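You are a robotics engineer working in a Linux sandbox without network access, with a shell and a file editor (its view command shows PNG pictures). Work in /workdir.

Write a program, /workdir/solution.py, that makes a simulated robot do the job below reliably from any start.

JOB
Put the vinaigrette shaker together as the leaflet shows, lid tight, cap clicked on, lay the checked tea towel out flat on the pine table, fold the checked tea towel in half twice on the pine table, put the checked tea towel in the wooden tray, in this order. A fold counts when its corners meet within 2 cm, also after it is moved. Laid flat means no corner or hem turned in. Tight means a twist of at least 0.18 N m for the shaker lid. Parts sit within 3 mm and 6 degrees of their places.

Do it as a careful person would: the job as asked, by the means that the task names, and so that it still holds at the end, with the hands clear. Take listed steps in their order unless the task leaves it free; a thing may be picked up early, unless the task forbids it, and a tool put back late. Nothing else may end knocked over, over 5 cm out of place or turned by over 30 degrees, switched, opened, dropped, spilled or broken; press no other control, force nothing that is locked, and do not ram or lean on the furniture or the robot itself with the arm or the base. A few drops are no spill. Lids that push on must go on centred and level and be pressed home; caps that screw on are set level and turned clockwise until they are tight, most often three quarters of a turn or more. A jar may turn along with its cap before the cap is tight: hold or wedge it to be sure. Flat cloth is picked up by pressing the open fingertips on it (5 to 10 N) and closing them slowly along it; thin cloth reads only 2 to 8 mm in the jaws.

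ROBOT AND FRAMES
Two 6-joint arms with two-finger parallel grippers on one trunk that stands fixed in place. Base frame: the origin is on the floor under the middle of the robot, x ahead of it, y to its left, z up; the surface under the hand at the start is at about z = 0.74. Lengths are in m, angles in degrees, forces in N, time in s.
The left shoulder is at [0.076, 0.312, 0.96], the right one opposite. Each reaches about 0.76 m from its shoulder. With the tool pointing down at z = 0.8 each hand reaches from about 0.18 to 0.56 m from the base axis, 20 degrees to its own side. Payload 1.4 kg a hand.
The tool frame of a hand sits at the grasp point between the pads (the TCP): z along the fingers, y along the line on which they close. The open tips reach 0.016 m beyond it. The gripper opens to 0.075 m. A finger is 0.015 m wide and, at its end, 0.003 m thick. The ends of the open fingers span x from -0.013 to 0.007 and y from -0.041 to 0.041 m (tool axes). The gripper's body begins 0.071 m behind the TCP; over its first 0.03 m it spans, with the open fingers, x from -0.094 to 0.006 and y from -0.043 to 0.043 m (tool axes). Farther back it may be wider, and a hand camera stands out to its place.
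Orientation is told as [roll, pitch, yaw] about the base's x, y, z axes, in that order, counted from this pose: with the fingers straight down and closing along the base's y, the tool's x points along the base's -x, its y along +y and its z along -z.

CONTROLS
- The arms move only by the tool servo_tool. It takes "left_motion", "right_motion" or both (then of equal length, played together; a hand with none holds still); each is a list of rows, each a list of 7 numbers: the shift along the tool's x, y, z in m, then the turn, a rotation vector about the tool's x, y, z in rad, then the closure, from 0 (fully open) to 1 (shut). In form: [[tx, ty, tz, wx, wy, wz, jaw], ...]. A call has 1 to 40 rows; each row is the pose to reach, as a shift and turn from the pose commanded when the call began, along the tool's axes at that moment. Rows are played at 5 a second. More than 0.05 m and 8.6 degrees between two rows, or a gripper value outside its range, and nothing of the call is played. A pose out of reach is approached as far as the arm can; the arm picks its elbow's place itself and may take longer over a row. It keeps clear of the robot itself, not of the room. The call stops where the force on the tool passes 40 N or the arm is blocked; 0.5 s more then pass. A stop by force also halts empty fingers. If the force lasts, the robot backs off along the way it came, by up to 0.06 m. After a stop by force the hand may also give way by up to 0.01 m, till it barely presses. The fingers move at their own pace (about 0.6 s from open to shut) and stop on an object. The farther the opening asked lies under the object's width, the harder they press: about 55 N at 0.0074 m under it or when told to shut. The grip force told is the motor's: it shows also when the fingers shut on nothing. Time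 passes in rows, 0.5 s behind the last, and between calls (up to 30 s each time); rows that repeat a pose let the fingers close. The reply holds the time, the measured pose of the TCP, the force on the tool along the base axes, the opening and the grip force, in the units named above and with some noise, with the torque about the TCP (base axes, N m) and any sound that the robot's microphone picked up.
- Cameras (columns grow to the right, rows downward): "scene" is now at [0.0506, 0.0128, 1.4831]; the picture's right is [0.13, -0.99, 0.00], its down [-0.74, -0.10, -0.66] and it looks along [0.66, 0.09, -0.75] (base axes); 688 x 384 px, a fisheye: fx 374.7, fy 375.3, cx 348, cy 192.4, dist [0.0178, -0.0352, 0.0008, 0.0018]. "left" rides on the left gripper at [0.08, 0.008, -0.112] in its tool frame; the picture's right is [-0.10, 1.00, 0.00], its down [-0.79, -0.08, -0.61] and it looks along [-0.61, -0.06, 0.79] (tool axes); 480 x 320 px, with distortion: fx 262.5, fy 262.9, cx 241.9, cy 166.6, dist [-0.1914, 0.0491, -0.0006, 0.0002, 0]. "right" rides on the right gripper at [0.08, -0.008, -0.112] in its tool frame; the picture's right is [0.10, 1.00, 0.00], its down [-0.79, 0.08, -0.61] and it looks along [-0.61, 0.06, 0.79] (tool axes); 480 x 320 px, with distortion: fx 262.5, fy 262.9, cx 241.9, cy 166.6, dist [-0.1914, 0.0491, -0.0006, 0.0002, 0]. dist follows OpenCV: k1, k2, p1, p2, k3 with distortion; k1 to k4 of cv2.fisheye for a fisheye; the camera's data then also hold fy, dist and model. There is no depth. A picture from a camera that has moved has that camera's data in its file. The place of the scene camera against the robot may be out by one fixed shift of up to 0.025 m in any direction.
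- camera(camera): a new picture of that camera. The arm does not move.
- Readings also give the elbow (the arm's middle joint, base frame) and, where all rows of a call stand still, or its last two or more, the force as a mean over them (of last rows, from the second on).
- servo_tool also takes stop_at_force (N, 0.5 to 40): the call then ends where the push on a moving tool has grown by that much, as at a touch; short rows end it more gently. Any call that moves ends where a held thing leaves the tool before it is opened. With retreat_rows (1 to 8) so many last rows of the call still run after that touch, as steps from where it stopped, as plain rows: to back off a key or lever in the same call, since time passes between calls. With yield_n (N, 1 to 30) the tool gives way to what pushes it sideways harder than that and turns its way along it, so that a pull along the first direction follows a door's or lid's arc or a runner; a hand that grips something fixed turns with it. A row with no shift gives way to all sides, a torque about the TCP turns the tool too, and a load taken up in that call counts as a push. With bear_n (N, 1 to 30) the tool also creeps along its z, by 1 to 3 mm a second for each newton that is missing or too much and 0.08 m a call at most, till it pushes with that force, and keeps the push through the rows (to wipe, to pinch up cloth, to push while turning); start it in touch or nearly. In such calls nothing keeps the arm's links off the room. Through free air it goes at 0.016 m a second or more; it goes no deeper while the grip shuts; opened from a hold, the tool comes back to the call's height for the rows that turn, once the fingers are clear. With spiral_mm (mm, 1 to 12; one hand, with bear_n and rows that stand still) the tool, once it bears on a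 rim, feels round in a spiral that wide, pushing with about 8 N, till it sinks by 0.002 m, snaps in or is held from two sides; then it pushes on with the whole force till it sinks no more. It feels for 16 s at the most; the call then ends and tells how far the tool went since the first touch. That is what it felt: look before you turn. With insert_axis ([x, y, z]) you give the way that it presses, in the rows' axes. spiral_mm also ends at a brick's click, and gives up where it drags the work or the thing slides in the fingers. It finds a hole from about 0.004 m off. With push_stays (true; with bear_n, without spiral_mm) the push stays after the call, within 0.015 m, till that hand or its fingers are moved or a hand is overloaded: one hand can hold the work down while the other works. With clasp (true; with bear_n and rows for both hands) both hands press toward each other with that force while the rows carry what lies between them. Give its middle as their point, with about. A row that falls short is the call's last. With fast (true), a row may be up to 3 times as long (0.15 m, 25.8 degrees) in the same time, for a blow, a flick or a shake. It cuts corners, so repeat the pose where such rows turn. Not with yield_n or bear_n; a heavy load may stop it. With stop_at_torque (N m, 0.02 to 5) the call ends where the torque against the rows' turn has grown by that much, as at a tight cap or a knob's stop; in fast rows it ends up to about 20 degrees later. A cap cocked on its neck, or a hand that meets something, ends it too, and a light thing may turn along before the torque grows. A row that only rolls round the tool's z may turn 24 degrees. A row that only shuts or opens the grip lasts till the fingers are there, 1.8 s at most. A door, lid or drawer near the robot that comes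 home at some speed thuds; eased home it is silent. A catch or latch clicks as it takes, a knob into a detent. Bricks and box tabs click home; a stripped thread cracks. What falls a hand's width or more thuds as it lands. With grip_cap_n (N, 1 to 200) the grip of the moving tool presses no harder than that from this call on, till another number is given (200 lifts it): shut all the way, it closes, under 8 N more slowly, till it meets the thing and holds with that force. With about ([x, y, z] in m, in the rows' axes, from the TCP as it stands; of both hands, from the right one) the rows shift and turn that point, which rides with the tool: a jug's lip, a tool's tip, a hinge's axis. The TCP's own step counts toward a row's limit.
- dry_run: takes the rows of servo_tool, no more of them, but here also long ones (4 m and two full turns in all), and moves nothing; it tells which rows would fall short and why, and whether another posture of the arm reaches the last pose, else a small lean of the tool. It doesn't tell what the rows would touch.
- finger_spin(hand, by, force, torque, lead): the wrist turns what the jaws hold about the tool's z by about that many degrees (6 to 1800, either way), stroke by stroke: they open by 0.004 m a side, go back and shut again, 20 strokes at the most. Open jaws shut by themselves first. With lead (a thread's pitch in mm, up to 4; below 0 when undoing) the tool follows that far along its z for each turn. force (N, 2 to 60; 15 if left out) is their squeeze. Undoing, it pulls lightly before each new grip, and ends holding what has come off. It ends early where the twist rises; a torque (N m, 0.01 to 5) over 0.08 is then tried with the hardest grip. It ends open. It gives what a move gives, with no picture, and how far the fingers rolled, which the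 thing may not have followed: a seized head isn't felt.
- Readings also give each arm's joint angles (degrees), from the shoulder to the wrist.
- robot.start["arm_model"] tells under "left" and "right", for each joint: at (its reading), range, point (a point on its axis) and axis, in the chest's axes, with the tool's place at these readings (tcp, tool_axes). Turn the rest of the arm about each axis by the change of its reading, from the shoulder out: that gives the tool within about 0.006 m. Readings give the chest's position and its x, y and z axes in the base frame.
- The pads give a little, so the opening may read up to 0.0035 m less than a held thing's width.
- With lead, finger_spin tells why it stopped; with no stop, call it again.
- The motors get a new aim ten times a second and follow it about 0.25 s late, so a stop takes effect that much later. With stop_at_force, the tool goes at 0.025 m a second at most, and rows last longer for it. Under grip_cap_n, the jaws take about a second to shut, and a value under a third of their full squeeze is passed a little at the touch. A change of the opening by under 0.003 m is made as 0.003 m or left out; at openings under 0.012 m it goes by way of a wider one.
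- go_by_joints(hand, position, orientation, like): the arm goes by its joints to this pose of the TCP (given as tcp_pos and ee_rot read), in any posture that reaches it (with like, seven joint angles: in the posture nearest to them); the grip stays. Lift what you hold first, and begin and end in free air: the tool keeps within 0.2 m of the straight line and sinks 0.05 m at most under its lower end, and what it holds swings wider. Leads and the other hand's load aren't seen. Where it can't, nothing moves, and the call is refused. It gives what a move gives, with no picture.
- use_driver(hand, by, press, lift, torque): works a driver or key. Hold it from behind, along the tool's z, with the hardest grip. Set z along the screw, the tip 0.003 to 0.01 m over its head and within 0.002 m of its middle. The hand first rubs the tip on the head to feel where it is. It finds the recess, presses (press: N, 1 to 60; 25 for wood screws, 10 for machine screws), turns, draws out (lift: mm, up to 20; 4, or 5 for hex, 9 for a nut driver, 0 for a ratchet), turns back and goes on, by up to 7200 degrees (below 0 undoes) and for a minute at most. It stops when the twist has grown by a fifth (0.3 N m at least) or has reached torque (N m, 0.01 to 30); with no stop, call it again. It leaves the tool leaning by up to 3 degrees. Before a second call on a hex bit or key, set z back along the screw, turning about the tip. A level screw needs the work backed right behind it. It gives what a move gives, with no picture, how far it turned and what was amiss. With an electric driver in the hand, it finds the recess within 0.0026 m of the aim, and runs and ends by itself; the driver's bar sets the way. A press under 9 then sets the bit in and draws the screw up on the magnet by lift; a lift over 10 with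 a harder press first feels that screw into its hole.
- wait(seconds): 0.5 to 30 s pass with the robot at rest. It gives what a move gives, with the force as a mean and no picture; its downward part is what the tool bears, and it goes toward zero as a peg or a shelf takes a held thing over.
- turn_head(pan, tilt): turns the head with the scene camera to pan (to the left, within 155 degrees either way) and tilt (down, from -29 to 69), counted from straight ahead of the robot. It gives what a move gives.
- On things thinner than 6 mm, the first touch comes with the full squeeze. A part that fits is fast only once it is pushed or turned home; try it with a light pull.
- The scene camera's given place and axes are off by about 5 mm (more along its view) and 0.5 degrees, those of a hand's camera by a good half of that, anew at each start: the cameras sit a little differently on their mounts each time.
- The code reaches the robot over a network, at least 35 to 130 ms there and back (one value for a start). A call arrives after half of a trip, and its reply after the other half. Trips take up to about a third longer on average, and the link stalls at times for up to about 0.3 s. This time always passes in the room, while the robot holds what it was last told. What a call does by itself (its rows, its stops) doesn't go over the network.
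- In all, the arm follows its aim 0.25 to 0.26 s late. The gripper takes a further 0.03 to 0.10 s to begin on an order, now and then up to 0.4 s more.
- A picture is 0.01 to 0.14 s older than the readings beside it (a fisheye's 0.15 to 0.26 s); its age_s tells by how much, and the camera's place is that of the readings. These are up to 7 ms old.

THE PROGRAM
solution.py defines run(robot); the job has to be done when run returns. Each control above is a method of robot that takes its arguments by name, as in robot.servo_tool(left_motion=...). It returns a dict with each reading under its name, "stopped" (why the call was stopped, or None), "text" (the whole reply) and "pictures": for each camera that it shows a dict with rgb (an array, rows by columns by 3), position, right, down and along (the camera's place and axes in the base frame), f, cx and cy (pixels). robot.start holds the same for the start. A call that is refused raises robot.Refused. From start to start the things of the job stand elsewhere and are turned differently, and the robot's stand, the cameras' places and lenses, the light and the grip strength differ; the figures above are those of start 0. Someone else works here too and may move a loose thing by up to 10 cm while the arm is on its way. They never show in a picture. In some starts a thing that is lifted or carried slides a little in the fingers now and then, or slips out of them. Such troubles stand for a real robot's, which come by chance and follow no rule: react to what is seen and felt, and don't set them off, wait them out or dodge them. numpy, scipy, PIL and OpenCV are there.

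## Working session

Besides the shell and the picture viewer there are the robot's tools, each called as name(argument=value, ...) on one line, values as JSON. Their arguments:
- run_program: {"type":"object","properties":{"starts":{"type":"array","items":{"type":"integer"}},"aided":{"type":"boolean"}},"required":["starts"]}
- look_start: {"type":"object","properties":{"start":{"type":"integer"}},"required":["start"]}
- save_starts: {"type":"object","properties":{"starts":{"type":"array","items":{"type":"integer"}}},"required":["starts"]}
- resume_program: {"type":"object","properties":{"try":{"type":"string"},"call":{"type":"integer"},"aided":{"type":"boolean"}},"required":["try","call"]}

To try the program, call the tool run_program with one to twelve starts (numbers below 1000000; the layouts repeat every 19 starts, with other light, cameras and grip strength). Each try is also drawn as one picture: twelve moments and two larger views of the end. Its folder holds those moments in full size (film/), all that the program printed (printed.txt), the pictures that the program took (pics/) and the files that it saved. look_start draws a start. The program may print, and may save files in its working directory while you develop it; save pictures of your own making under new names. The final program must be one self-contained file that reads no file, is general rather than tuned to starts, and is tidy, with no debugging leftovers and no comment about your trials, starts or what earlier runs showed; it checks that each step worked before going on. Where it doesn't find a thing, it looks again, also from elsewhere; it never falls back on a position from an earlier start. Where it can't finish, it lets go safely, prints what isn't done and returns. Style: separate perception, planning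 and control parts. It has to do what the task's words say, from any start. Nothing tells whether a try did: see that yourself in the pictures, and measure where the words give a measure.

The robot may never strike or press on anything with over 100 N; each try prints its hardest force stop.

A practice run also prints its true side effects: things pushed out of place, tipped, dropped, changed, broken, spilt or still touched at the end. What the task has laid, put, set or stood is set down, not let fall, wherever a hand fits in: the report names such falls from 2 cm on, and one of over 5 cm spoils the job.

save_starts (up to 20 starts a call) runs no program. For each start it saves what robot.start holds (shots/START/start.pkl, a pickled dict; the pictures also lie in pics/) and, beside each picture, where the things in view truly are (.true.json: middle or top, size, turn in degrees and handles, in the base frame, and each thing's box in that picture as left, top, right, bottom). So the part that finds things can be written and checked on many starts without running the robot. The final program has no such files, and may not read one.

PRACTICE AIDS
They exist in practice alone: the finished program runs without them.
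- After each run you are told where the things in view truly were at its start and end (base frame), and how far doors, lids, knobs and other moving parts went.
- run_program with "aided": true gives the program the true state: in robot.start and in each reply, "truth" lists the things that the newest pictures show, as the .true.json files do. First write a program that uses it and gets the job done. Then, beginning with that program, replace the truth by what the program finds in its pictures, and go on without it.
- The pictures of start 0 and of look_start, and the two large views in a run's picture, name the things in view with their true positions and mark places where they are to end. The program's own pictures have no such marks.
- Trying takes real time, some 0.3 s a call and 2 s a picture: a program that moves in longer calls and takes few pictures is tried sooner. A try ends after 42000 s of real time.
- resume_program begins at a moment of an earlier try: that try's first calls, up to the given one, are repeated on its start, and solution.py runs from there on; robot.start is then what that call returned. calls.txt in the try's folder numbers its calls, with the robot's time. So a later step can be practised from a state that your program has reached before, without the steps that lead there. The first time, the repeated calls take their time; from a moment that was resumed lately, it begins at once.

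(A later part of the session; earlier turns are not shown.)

```bash
cd /workdir/dev; ls; wc -l src/*; cat src/60_towel.py
```

```text
a.py
a1.py
a2.py
a3.py
a4.py
a5.py
a6.py
b.py
base0.py
base1.py
base2.py
build.py
c1.py
c2.py
c3.py
c4.py
c5.py
c6.py
cam.py
corners.pkl
d1.py
d2.py
d3.py
d4.py
d5.py
d6.py
d7.py
d8.py
d9.py
data.py
dbg.py
dry.pkl
e1.py
e2.py
e3.py
e4.py
e5.py
e6.py
e7.py
e8.py
ed.py
env.py
err.pkl
err_005_start17.pkl
err_005_start3.pkl
f1.py
f2.py
f3.py
fake.py
fk.py
fk2.py
kin.py
layouts.pkl
mk.sh
mont.py
o1.py
o2.py
o3.py
ortho.py
overviews.pkl
p0.py
p1.py
p10.py
p11.py
p12.py
p2.py
p3.py
p4.py
p5.py
p6.py
p7.py
p8.py
p9.py
pairs.pkl
q1.py
q2.py
q3.py
q4.py
q5.py
q6.py
r1.py
r2.py
replay.py
s1.py
s2.py
src
src_bak_038
src_bak_064
src_bak_074
src_bak_101
src_bak_101b
src_bak_103
src_bak_104
t.sh
t1.py
t2.py
t3.py
t4.py
t5.py
t6.py
t7.py
t8.py
t9.py
tr.sh
uvs.py
v1.py
v2.py
v3.py
v4.py
v5.py
v6.py
v7.py
v8.py
v9.py
w1.py
w2.py
x1.py
x10.py
x11.py
x12.py
x13.py
x14.py
x15.py
x2.py
x3.py
x4.py
x5.py
x6.py
x7.py
x8.py
x9.py
xd.py
xf.py
xg.py
xh.py
xi.py
xj.py
xk.py
xl.py
xm.py
xn.py
xo.py
xp.py
xs.py
xt.py
xu.py
xv.py
y0.py
y1.py
z.py
z2.py
zz.sh
   216 src/10_geometry.py
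   257 src/20_view.py
   104 src/22_calibration.py
    69 src/23_layout.py
   401 src/24_parts.py
   221 src/26_cloth.py
   341 src/30_planning.py
   216 src/32_cloth_planning.py
   275 src/40_control.py
    37 src/50_job.py
   359 src/52_shaker.py
   449 src/60_towel.py
  2945 total


def fingertips(arm):
    return arm.pose.to_base(TIPS)


class ClothHandler:
    """Pinches, carries and lets go of cloth."""

    EMPTY = 0.0008

    def __init__(self, rig, layout, parts):
        self.rig, self.layout = rig, layout
        self.room = Room(layout, parts, heap=False)
        self.grips = {}

    def survey(self):
        return Cloth(self.rig.look(), self.layout)

    def glance(self, arm, point):
        return Cloth(self.rig.look(arm), self.layout, patch(point))

    def hover(self, poses):
        """Brings the open hands over {arm: Pose}, to where their cameras have a good view."""
        self.rig.follow({arm: [overhead(arm, pose.shifted(vec(0, 0.06 * arm.side, 0))), overhead(arm, pose, pose.p[2] + 0.065)]
                         for arm, pose in poses.items()}, hold=3, gap=WIDEST, grip_cap_n=200)

    def press(self, poses, force):
        """Sets the fingertips down at {arm: Pose}. Returns how far over these they came to rest."""
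        pushes, low = dict.fromkeys(poses, 0.0), {arm: pose.raised(0.004) for arm, pose in poses.items()}
        self.rig.straight(low, pace=0.006, free=False)
        for _ in range(7):
            light = [arm for arm in poses if arm.force[2] < force - 2]
            if not light:
                break
            for arm in light:
                pushes[arm] += min(force - arm.force[2], 4 if arm.force[2] < 3 else 7)
            self.rig.follow({arm: [low[arm]] for arm in light}, least=2, push={arm: -UP * pushes[arm] for arm in light}, free=False)
        trace("pressed", [(mm(a.pose.p - p.p), round(a.force[2], 1)) for a, p in poses.items()])  #DBG
        return {arm: arm.pose.p[2] - pose.p[2] for arm, pose in poses.items()}

    def press_on(self, poses, gap, force, within=0.0025):
        """The same for open hands that hover, and are first brought to within so much of their places."""
        high = {arm: pose.raised(0.02) for arm, pose in poses.items()}
        self.rig.straight(high, pace=0.015, gap=gap)
        self.rig.settle(high, within=within, tries=4)
        return self.press(poses, force)

    def level(self, arms, gap):
        """Tips the pressing hands till both fingers of each bear."""
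        bounds, last = {arm: [-math.inf, math.inf] for arm in arms}, dict.fromkeys(arms, 0)
        log = {arm: [] for arm in arms}  #DBG
        for _ in range(9):
            goals = {}
            for arm in arms:
                axes, roll = arm.pose.R, math.degrees(arm.pose.R[2, 1])
                lever = (arm.torque - np.cross(axes @ TIPS, arm.force)) @ unit(np.cross(axes[:, 1], UP)) / max(arm.force[2], 3)
                log[arm].append(mm(lever))  #DBG
                if abs(lever) > 0.22 * gap:
                    way, bounds[arm][int(lever < 0)] = np.sign(lever), roll
                    step = np.clip((bounds[arm][int(lever > 0)] - roll) * way / 2, 0.2, 0.8 * min(2 * abs(lever) / gap, 1) ** 2 + 0.1)
                    goals[arm], last[arm] = rolled(arm.target, way * (step + 0.3 * (way != last[arm]))), way
            if not goals:
                break
            self.rig.nudge(goals)
        trace("level", list(log.values()))  #DBG

    def work_jaws(self, goals, gap, rows):
        """Opens or shuts the fingers on cloth while the hands go to {arm: Pose}.

        Cloth that gives in the jaws ends a call as if it had been dropped, so the call is taken up again.
        """
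        push = {arm: arm.load for arm in goals}
        for _ in range(4):
            with contextlib.suppress(Dropped):
                return self.rig.follow({arm: [pose] for arm, pose in goals.items()}, gap=gap, push=push, least=rows, hold=3, free=False)
            for arm in goals:
                arm.gap, rows = arm.opening, 4

    def pinch(self, inwards, sags, advance=0.0):
        """Shuts the pressing fingers along the cloth and lifts them clear.

        {arm: bearing} leads into the cloth; the hands may advance that way as they shut.
        """
        self.work_jaws({arm: arm.target.shifted(heading(inward) * advance) for arm, inward in inwards.items()}, 0, rows=8)
        self.rig.straight({arm: arm.pose.raised(0.006) for arm in inwards}, pace=0.01)
        self.grips.update({arm: Grip(station_of(arm), inward, sags[arm]) for arm, inward in inwards.items()})
        trace("pinched", [(a.name, a.opening, round(yaw_of(a.pose)), round(angle_between(a.pose.R[:, 2], -UP)), towel_held(a)) for a in inwards])  #DBG
        self.check_grips()

    def check_grips(self):
        for arm in self.grips:
            if arm.opening < self.EMPTY:
                raise Dropped(f"the {arm.name} hand has no hold on the towel")

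    def carry(self, ways, pace=0.025, **options):
        """Takes the fingertips together along {arm: [Station]}, and goes on if the cloth only gave in the jaws."""
        routes = plan_carry(self.rig.arms, ways)
        trace("carry", round(min(arm_gap(self.rig.arms, dict(zip(routes, ps))) for ps in zip(*routes.values())), 3), [(max(round(angle_between(p.R[:, 2], -UP)) for p in r), round(angle_between(r[-1].R[:, 2], -UP)), round(yaw_of(r[-1])), round(1000 * norm(r[-1].to_base(TIPS) - ways[a][-1].point))) for a, r in routes.items()])  #DBG
        for _ in range(3):
            with contextlib.suppress(Dropped):
                self.rig.follow(routes, pace=pace, **options)
                break
            self.check_grips()
            reached = np.argmin(sum(norm(np.array([pose.p for pose in route]) - arm.pose.p) for arm, route in routes.items()))
            routes = {arm: route[reached:] for arm, route in routes.items()}
        self.check_grips()

    def release(self, *arms, gap=0.045):
        """Opens the fingers and takes them up over everything."""
        for arm in arms:
            self.grips.pop(arm, None)
        self.work_jaws({arm: arm.target for arm in arms}, gap, rows=5)
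        self.rig.straight({arm: overhead(arm, arm.target, arm.target.p[2] + 0.05) for arm in arms}, pace=0.012, hold=0)
        self.rig.straight({arm: overhead(arm, arm.target.shifted(vec(0, 0.04 * arm.side, 0))) for arm in arms}, hold=0)

    def put_down(self, *arms):
        """Lowers what the hands hold onto whatever lies under them and lets go."""
        heights = ndimage.maximum_filter(self.layout.heights * ~self.layout.leaflet, 19)
        stations = {arm: station_of(arm) for arm in arms}
        for station in stations.values():
            station.point[2] = TABLE + 0.018 + self.layout.at(station.point[None], heights)[0]
        self.rig.follow(plan_carry(self.rig.arms, {arm: [station] for arm, station in stations.items()}), pace=0.02)
        self.release(*arms)

    def free_hands(self):
        """Sets the towel down in the middle of the bare pine, if it is held, and parks the hands."""
        self.grips = {arm: grip for arm, grip in self.grips.items() if arm.opening >= self.EMPTY}
        with contextlib.suppress(Trouble):
            if idle := [arm for arm in self.rig.arms if arm not in self.grips]:
                self.release(*idle)
                park(self.rig, *idle)
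            if self.grips:
                self.carry(plan_setting_down(self.layout, {arm: station_of(arm) for arm in self.grips}))
                self.put_down(*self.grips)
        if self.grips:
            self.release(*self.grips)
        park(self.rig)


class Spreader(ClothHandler):
    """Opens the towel out and lays it flat, with a long hem toward the robot.

    `side` tells in which direction the hands go as they lay cloth down, or which long hem is meant.
    """

    AWAY, BACK = 1, -1
    INSET, PULL = 0.02, 3

    def __init__(self, rig, layout, parts):
        super().__init__(rig, layout, parts)
        self.place = plan_spread(layout)
        self.depths = 0.195, self.place.centre[0] + room_beyond(layout, self.place)

    @staticmethod
    def gap_for(corner):
        return 0.042 if corner.sound else 0.052

    def corner_pose(self, arm, corner, facing, inset=INSET):
        """The pose astride a corner, as near to its tip as the hand can get; or None."""
        poses = (plan_pinch(self.rig.arms, arm, corner.tip + corner.inward * (inset + deeper), astride(corner, facing),
                            self.room, self.gap_for(corner)) for deeper in (0, 0.012, 0.025))
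        return next(filter(None, poses), None)

    def take_corners(self, corners, facing, inset=INSET):
        """Pinches {arm: Corner}, after a close look at each. A hand that misses tries again, farther in."""
        poses = {arm: self.corner_pose(arm, corner, facing, inset) for arm, corner in corners.items()}
        if None in poses.values():
            raise Trouble("a corner of the towel is out of reach")
        self.hover(poses)
        for arm, corner in corners.items():
            cloth = self.glance(arm, corner.tip)
            seen = cloth.corner_near(corner, 0.025) or cloth.corner_toward(-corner.inward, corner.tip, 0.07)
            trace("corner", arm.name, round(corner.angle), corner.sound, seen and (round(seen.angle), mm(seen.tip - corner.tip), near_truth(seen.tip)))  #DBG
            if seen is None:
                raise Trouble("the towel is not where it was")
            corners = {**corners, arm: replace(corner, tip=seen.tip, inward=seen.inward if seen.angle < 110 else corner.inward)}
            poses[arm] = self.corner_pose(arm, corners[arm], facing, inset) or poses[arm]
        gap = max(map(self.gap_for, corners.values()))
        sags = self.press_on(poses, gap, 8)
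        self.level([arm for arm in corners if corners[arm].sound], gap)
        try:
            self.pinch({arm: bearing(corner.inward) for arm, corner in corners.items()}, sags)
        except Dropped:
            if inset > self.INSET + 0.012:
                raise
            missed = {arm: corner for arm, corner in corners.items() if arm.opening < self.EMPTY}
            self.release(*missed)
            self.take_corners(missed, facing, inset + 0.007)

    def span(self):
        return norm(fingertips(self.rig.left) - fingertips(self.rig.right))

    def station(self, arm, along, height, span, trailing):
        """A hand's station over the towel's place. Its corner points at the other's, and `trailing` degrees away from the robot."""
        station = self.grips[arm].station(self.place.at(along, arm.side * span / 2, TABLE + height), self.place.yaw - arm.side * (90 - trailing))
        return Station(vec(np.clip(station.point[0], *self.depths), station.point[1:]), np.clip(station.yaw, -95, 95), UPRIGHT)

    def pull(self, force):
        return {arm: heading(self.place.yaw + 90 * arm.side) * force for arm in self.rig.arms}

    def abreast(self, stations, span, trailing, pull=0, **options):
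        """Takes both hands, `span` apart, through (along, height) stations."""
        self.carry({arm: [self.station(arm, *station, span, trailing) for station in stations] for arm in self.rig.arms},
                   push=self.pull(pull), **options)

    def stretch(self, station, trailing):
        """Lifts the towel and moves the hands apart till it holds them back. Returns its length between them."""
        span = self.span() - 0.015
        self.carry({arm: [replace(station_of(arm), point=at_height(fingertips(arm), max(fingertips(arm)[2], TABLE + 0.12)))]
                    for arm in self.rig.arms}, hold=0)
        for wanted in np.arange(span, 0.68, 0.02):
            self.abreast([station], wanted, trailing, free=wanted == span)
            tension = -np.mean([arm.force @ way for arm, way in self.pull(1).items()])
            if tension > self.PULL and wanted > span:
                trace("stretched", span, wanted, self.span(), tension, towel_truth(self.rig.look() and None))  #DBG
                return self.span() - 0.001 * (tension - self.PULL)
        raise Dropped("the towel does not come taut between the hands")

    def trail(self):
        """Hangs the towel from the right hand and trails it over the table. Returns its lowest corner."""
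        right, y, lower = self.rig.right, min(self.place.centre[1] + 0.17, 0.07), 0
        start = station_of(right)
        self.carry({right: [replace(start, point=at_height(start.point, 0.9) + vec(0.2 * (0.4 - start.point[0]), 0, 0))]}, hold=0)
        for last in (False, False, True):
            self.carry({right: [Station(vec(0.42, y - 0.06, 1.12), 20, UPRIGHT), Station(vec(0.4, y, 1.37 - lower), 30, UPRIGHT)]}, hold=6)
            self.carry({right: [Station(vec(0.4, y - aside, z - lower), yaw, UPRIGHT)
                                for aside, z, yaw in ((0.1, 1.31, 0), (0.3, 1.17, -40), (0.52, 1.0, -70))]})
            tip = self.survey().corner_toward(heading(90))
            trace("trailed", tip and (tip.tip, round(tip.angle), near_truth(tip.tip)))  #DBG
            if tip is None:
                raise Dropped("the towel does not trail on the table")
            if (last or tip.angle < 115) and self.corner_pose(self.rig.left, tip, False):
                return tip
            lower = np.clip(lower + 0.9 * (y - 0.2 - tip.tip[1]), 0, 0.14)
        raise Trouble("the towel's lowest corner is out of reach")

    def show(self, side):
        """Lays out the towel, which hangs doubled between the hands, so that the corner of one half shows."""
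        way = [(side * along - 0.008, height) for along, height in ((-0.165, 0.35), (-0.02, 0.225), (0.06, 0.16), (0.133, 0.08))]
        self.abreast(way, self.stretch(way[0], 0) - 0.004, 0, 1)
        cloth = self.survey()
        trace("shown", side, [(round(c.angle), c.sound, mm(norm(c.tip - fingertips(self.rig.right))), near_truth(c.tip, 0.03)) for c in cloth.corners if c.tip[0] * side < 0.4 * side])  #DBG
        return cloth

    def open_out(self, cloth):
        """From any heap: hangs the towel by a corner, takes the lowest one too, and shows a third.

        If the first was a sound one, the left hand takes the other end of its long hem and the towel is laid out.
        """
        left, right = self.rig.arms
        first = next((corner for corner in first_corners(cloth) if self.corner_pose(right, corner, False)), None)
        if first is None:
            raise Trouble("the towel is out of reach")
        self.take_corners({right: first}, False if first.sound else None)
        self.take_corners({left: self.trail()}, False)
        for side in (self.AWAY, self.BACK)[:1 + first.sound]:
            corner = end_of_long_hem(self.show(side), fingertips(right), fingertips(left))
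            if corner and first.sound:
                self.put_down(left)
                self.take_corners({left: corner}, side == self.BACK)
                return self.lay_out(-side)
        self.put_down(left, right)

    def hem(self, cloth, side):
        """The corners, by hand, at the ends of a long hem; None unless both are sound."""
        corners = {arm: cloth.corner_toward(heading(self.place.yaw + arm.side * (90 - 45 * side))) for arm in self.rig.arms}
        if not all(corner and corner.sound for corner in corners.values()) or len(cloth.top.points) < 35:
            return None
        length = norm(np.subtract(*(cloth.top.spot(corner.tip) for corner in corners.values())))
        across = corners[self.rig.left].tip - corners[self.rig.right].tip
        trace("hem", side, mm(length), mm(norm(across)), round(bearing(across)), [(round(c.angle), near_truth(c.tip)) for c in corners.values()])  #DBG
        return corners if 12 * CHECK < length < 13.2 * CHECK and abs(bearing(across) - 90) < 30 else None

    def lay_out(self, side):
        """Hangs the towel from the held hem and lays it out.

        The fingers open while they press on the cloth, which flattens the ridges that they had pinched up.
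        """
        arms, drop, trailing = self.rig.arms, self.place.size[0] - 0.02, -45 * side
        *way, end = [(side * (self.place.size[0] / 2 - 0.014 + ahead), height) for ahead, height in laying(drop)]
        span = self.stretch((way[0][0] + 0.05 * side, drop + 0.05), trailing)
        self.abreast(way[:1], span, trailing, self.PULL, hold=8)
        spy("hang")  #DBG
        ends = {arm: plan_landing(arms, arm, self.station(arm, *end, span, trailing), self.room) for arm in arms}
        self.carry({arm: [replace(self.station(arm, *station, span, trailing), lean=ends[arm].lean) for station in way[1:]] + [ends[arm]]
                    for arm in arms}, 0.016, push=self.pull(self.PULL))
        spy("landed", *arms)  #DBG
        self.press({arm: arm.target.raised(-end[1]) for arm in arms}, 7)
        self.work_jaws({arm: arm.target for arm in arms}, 0.05, rows=8)
        self.rig.relax(*arms)
        self.release(*arms, gap=0.05)

    def flat(self, cloth):
        """The towel as a Sheet if it lies flat and within reach for folding, or else None."""
        if len(cloth.top.points) < 60:
            return None
        sheet = Sheet(cloth, self.place.yaw)
        trace("flat?", len(sheet.weave.points), mm(sheet.size), mm(sheet.raggedness()), [int(c.sound) for c in cloth.corners], round(sheet.yaw), mm(sheet.at(-sheet.size[0] / 2, 0)[0]), *sides())  #DBG
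        whole = sheet.raggedness() < 0.016 and (sheet.size > (0.345, 0.48)).all()
        return sheet if whole and sheet.at(-sheet.size[0] / 2, 0)[0] > NEAREST_HEM - 0.008 and abs(sheet.yaw) < 15 else None

    def spread(self, rounds=12):
        """Lays the towel out till it lies flat, and returns it as a Sheet."""
        cloth, side, passes = self.survey(), self.AWAY, 0
        for count in range(rounds):
            hems = ((each, self.hem(cloth, each)) for each in (-side, side) if passes < 3)
            side, corners = next(((each, hem) for each, hem in hems if hem), (self.BACK, None))
            passes = passes + 1 if corners else 0
            try:
                if corners:
                    self.take_corners(corners, side == self.AWAY)
                    self.lay_out(side)
                else:
                    self.open_out(cloth)
                park(self.rig)
            except Trouble as trouble:
                print(f"While laying the towel out: {trouble}.")
                trace("TROUBLE", trouble)  #DBG
                self.free_hands()
            cloth = self.survey()
            trace("laid", count, towel_truth()); mark(f"laid{count}", self)  #DBG
            if sheet := self.flat(cloth):
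                return sheet
        raise Trouble("the towel does not come to lie flat")


@dataclass
class Ridge:
    """Where a hand gathers a sheet to lift it by the middle: at which end of the new crease, how far in from the
    edge, and with its fingers pointing `pitch` degrees, give or take `leeway`, into the cloth."""
    end: int
    inset: float
    pitch: float = 0
    leeway: float = 22


class Folder(ClothHandler):
    """Halves the towel by lifting it along its middle, so that both halves hang, and laying it down again."""

    GAP = 0.056

    def take_ridges(self, sheet, axis, ridges, offset):
        """Pinches {arm: Ridge} on the line that halves this axis of the sheet, or runs `offset` beside that."""
        spots = {arm: np.roll((offset, ridge.end * sheet.size[1 - axis] / 2), axis) for arm, ridge in ridges.items()}
        inwards = {arm: sheet.yaw + 90 * (1 - axis) + 90 * (1 + ridge.end) for arm, ridge in ridges.items()}
        points = {arm: sheet.at(*spots[arm]) + heading(inwards[arm]) * ridge.inset for arm, ridge in ridges.items()}
        poses = {arm: plan_ridge(arm, points[arm], inwards[arm], self.room, self.GAP, ridge.pitch, ridge.leeway)
                 for arm, ridge in ridges.items()}
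        if None in poses.values():
            raise Trouble("the towel's middle is out of reach")
        for holder, (arm, pose) in itertools.product(self.grips, poses.items()):
            self.rig.straight({holder: giving_way(self.rig.arms, holder, arm, [pose, overhead(arm, pose, pose.p[2] + 0.065)])}, pace=0.012)
        self.hover(poses)
        for arm, ridge in ridges.items():
            cloth, inward = self.glance(arm, points[arm]), heading(inwards[arm])
            seen = sheet.seen_again(spots[arm], cloth)
            beyond = None if seen is None else cloth.edge_offset(seen, heading(inwards[arm] + 90), -inward, (-0.02, 0.02), 0.03)
            trace("ridge", arm.name, None if seen is None else mm(seen - sheet.at(*spots[arm])), beyond and mm(beyond))  #DBG
            if seen is None:
                raise Trouble("the towel is not where it was")
            poses[arm] = poses[arm].shifted(seen + inward * (ridge.inset - (beyond or 0)) - points[arm])
        sags = self.press_on(poses, self.GAP, 9, 0.0015)
        self.level(poses, self.GAP)
        spy("down", *poses); before = C(), {a: fingertips(a) for a in poses}  #DBG
        self.pinch(inwards, sags)
        trace("gathered", [(mm(before[1][a] - poses[a].to_base(TIPS)), mm(fingertips(a) - before[1][a])) for a in poses], mm((C() - before[0])[:, :2]))  #DBG

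    def lay_doubled(self, drop, crease, way, back):
        """Lifts the held middle till both halves hang, and lays them out along `way` with the crease ending at a place.

        At the end the fingers point `back` degrees backward.
        """
        arms, along = self.rig.arms, heading(way)
        starts = {arm: station_of(arm) for arm in arms}
        across = at_height(starts[arms[0]].point - starts[arms[1]].point, 0)
        span, stations = norm(across) + 0.004, laying(drop)
        for height, pace in ((0.03, 0.008), (stations[0][1], 0.02)):
            self.carry({arm: [replace(start, point=at_height(start.point, TABLE + height + self.grips[arm].sag) + unit(across) * arm.side * 0.002)]
                        for arm, start in starts.items()}, pace, hold=0, push={arm: unit(across) * arm.side * 4 for arm in arms})
        outward = {arm: heading(way + 90 * arm.side) for arm in arms}
        ways = {arm: [self.grips[arm].station(vec(crease, TABLE + height) + outward[arm] * span / 2 + along * ahead,
                                              way - 90 * arm.side, -along * back * max(1 - height / drop, 0))
                      for ahead, height in stations] for arm in arms}
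        pull = {arm: outward[arm] * 4 for arm in arms}
        self.carry({arm: ways[arm][:1] for arm in arms}, 0.02, hold=8, push=pull)
        spy("hanging", *arms); trace(*uv(way))  #DBG
        self.carry({arm: ways[arm][1:] for arm in arms}, 0.012, push=pull)
        self.rig.relax(*arms)
        self.release(*arms)
        park(self.rig)

    def fold_across(self, sheet, offset=0.0):
        """Brings the short hems together. They end on the right, the lower one jutting out a little."""
        self.take_ridges(sheet, 1, {self.rig.left: Ridge(-1, 0.012)}, offset)
        self.take_ridges(sheet, 1, {self.rig.right: Ridge(1, 0.012)}, offset)
        mark("held1", self)  #DBG
        self.lay_doubled(sheet.half(1) - self.GAP / 2, vec(0.41, min(lane(self.layout)[1] - 0.045, 0.08)), 80, 10)

    def fold_again(self, sheet, offset=0.0):
        """Halves the first crease. The right hand takes the two hems, pointing under the upper one."""
        self.take_ridges(sheet, 0, {self.rig.right: Ridge(-1, 0.011, 27, 6), self.rig.left: Ridge(1, 0.016, 10)}, offset)
        mark("held2", self)  #DBG
        self.lay_doubled(sheet.half(0) - self.GAP / 2, vec(0.47, np.clip(np.mean(lane(self.layout)) - 0.05, -0.18, -0.06)), -35, 22)


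class Stower(ClothHandler):
    """Moves the folded towel into the tray without letting it hang."""

    def turn_to_tray(self, sheet):
        """Presses on the towel and slides it to lie beside the tray, square to it. The sheet's axis runs to its crease."""
        right, tray = self.rig.right, self.layout.tray
        start, end = sheet.at(0, 0), tray.at(0, TRAY_SIZE[1] / 2 + 0.06 + sheet.half(0))
        turn = wrap(tray.yaw - 90 - sheet.yaw)
        poses = [tips_at(start + (end - start) * share, tool_axes(sheet.yaw + 90 + turn * share)) for share in np.linspace(0, 1, 9)]
        self.hover({right: poses[0]})
        sag = self.press_on({right: poses[0]}, WIDEST, 6, 0.005)[right]
        self.level([right], WIDEST)
        tilt = poses[0].R.T @ right.target.R
        self.rig.follow({right: [Pose(pose.p + UP * sag, pose.R @ tilt) for pose in poses[1:]]}, pace=0.012, push={right: -UP * 6})
        trace("slid", right.force)  #DBG
        self.rig.relax(right)
        self.release(right, gap=WIDEST)
        park(self.rig, right)

    def draw_in(self, sheet, lift=0.05, depth=0.03, gap=0.048):
        """Takes the towel by the middle of its crease and draws it low over the tray's wall.

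        One finger pins all layers while the other, on the table, pushes the crease up against it.
        """
        right, tray = self.rig.right, self.layout.tray
        crease, out = sheet.at(sheet.size[0] / 2, 0), heading(sheet.yaw)
        pose = plan_pinch(self.rig.arms, right, crease + out * (gap / 2 - depth), [(0, sheet.yaw + 90)], self.room, gap)
        if pose is None:
            raise Trouble("the towel's crease is out of reach")
        pose = pose.turned(rotation(np.cross(UP, out) * 4.5), pose.to_base(TIPS)).raised(0.002)
        self.hover({right: pose})
        beyond = self.glance(right, crease).edge_offset(crease, heading(sheet.yaw + 90), out, (-0.03, 0.03), 0.03)
        if beyond is None:
            raise Trouble("the towel is not where it was")
        sags = self.press_on({right: pose.shifted(out * beyond)}, gap, 9)
        self.level([right], gap)
        self.pinch({right: sheet.yaw + 180}, sags, gap / 2)
        wall, end = TRAY_SIZE[1] / 2, depth - 0.01 - sheet.half(0)
        way = [(wall + 0.04, 0.7 * lift), (wall, lift), (0.05, lift), (0, 0.8 * lift), (end, 0.018)]
        self.carry({right: [self.grips[right].station(tray.at(0, across, TABLE + height), tray.yaw + 90) for across, height in way]}, 0.012)
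        spy("in")  #DBG
        self.release(right, gap=0.035)
        park(self.rig, right)
```

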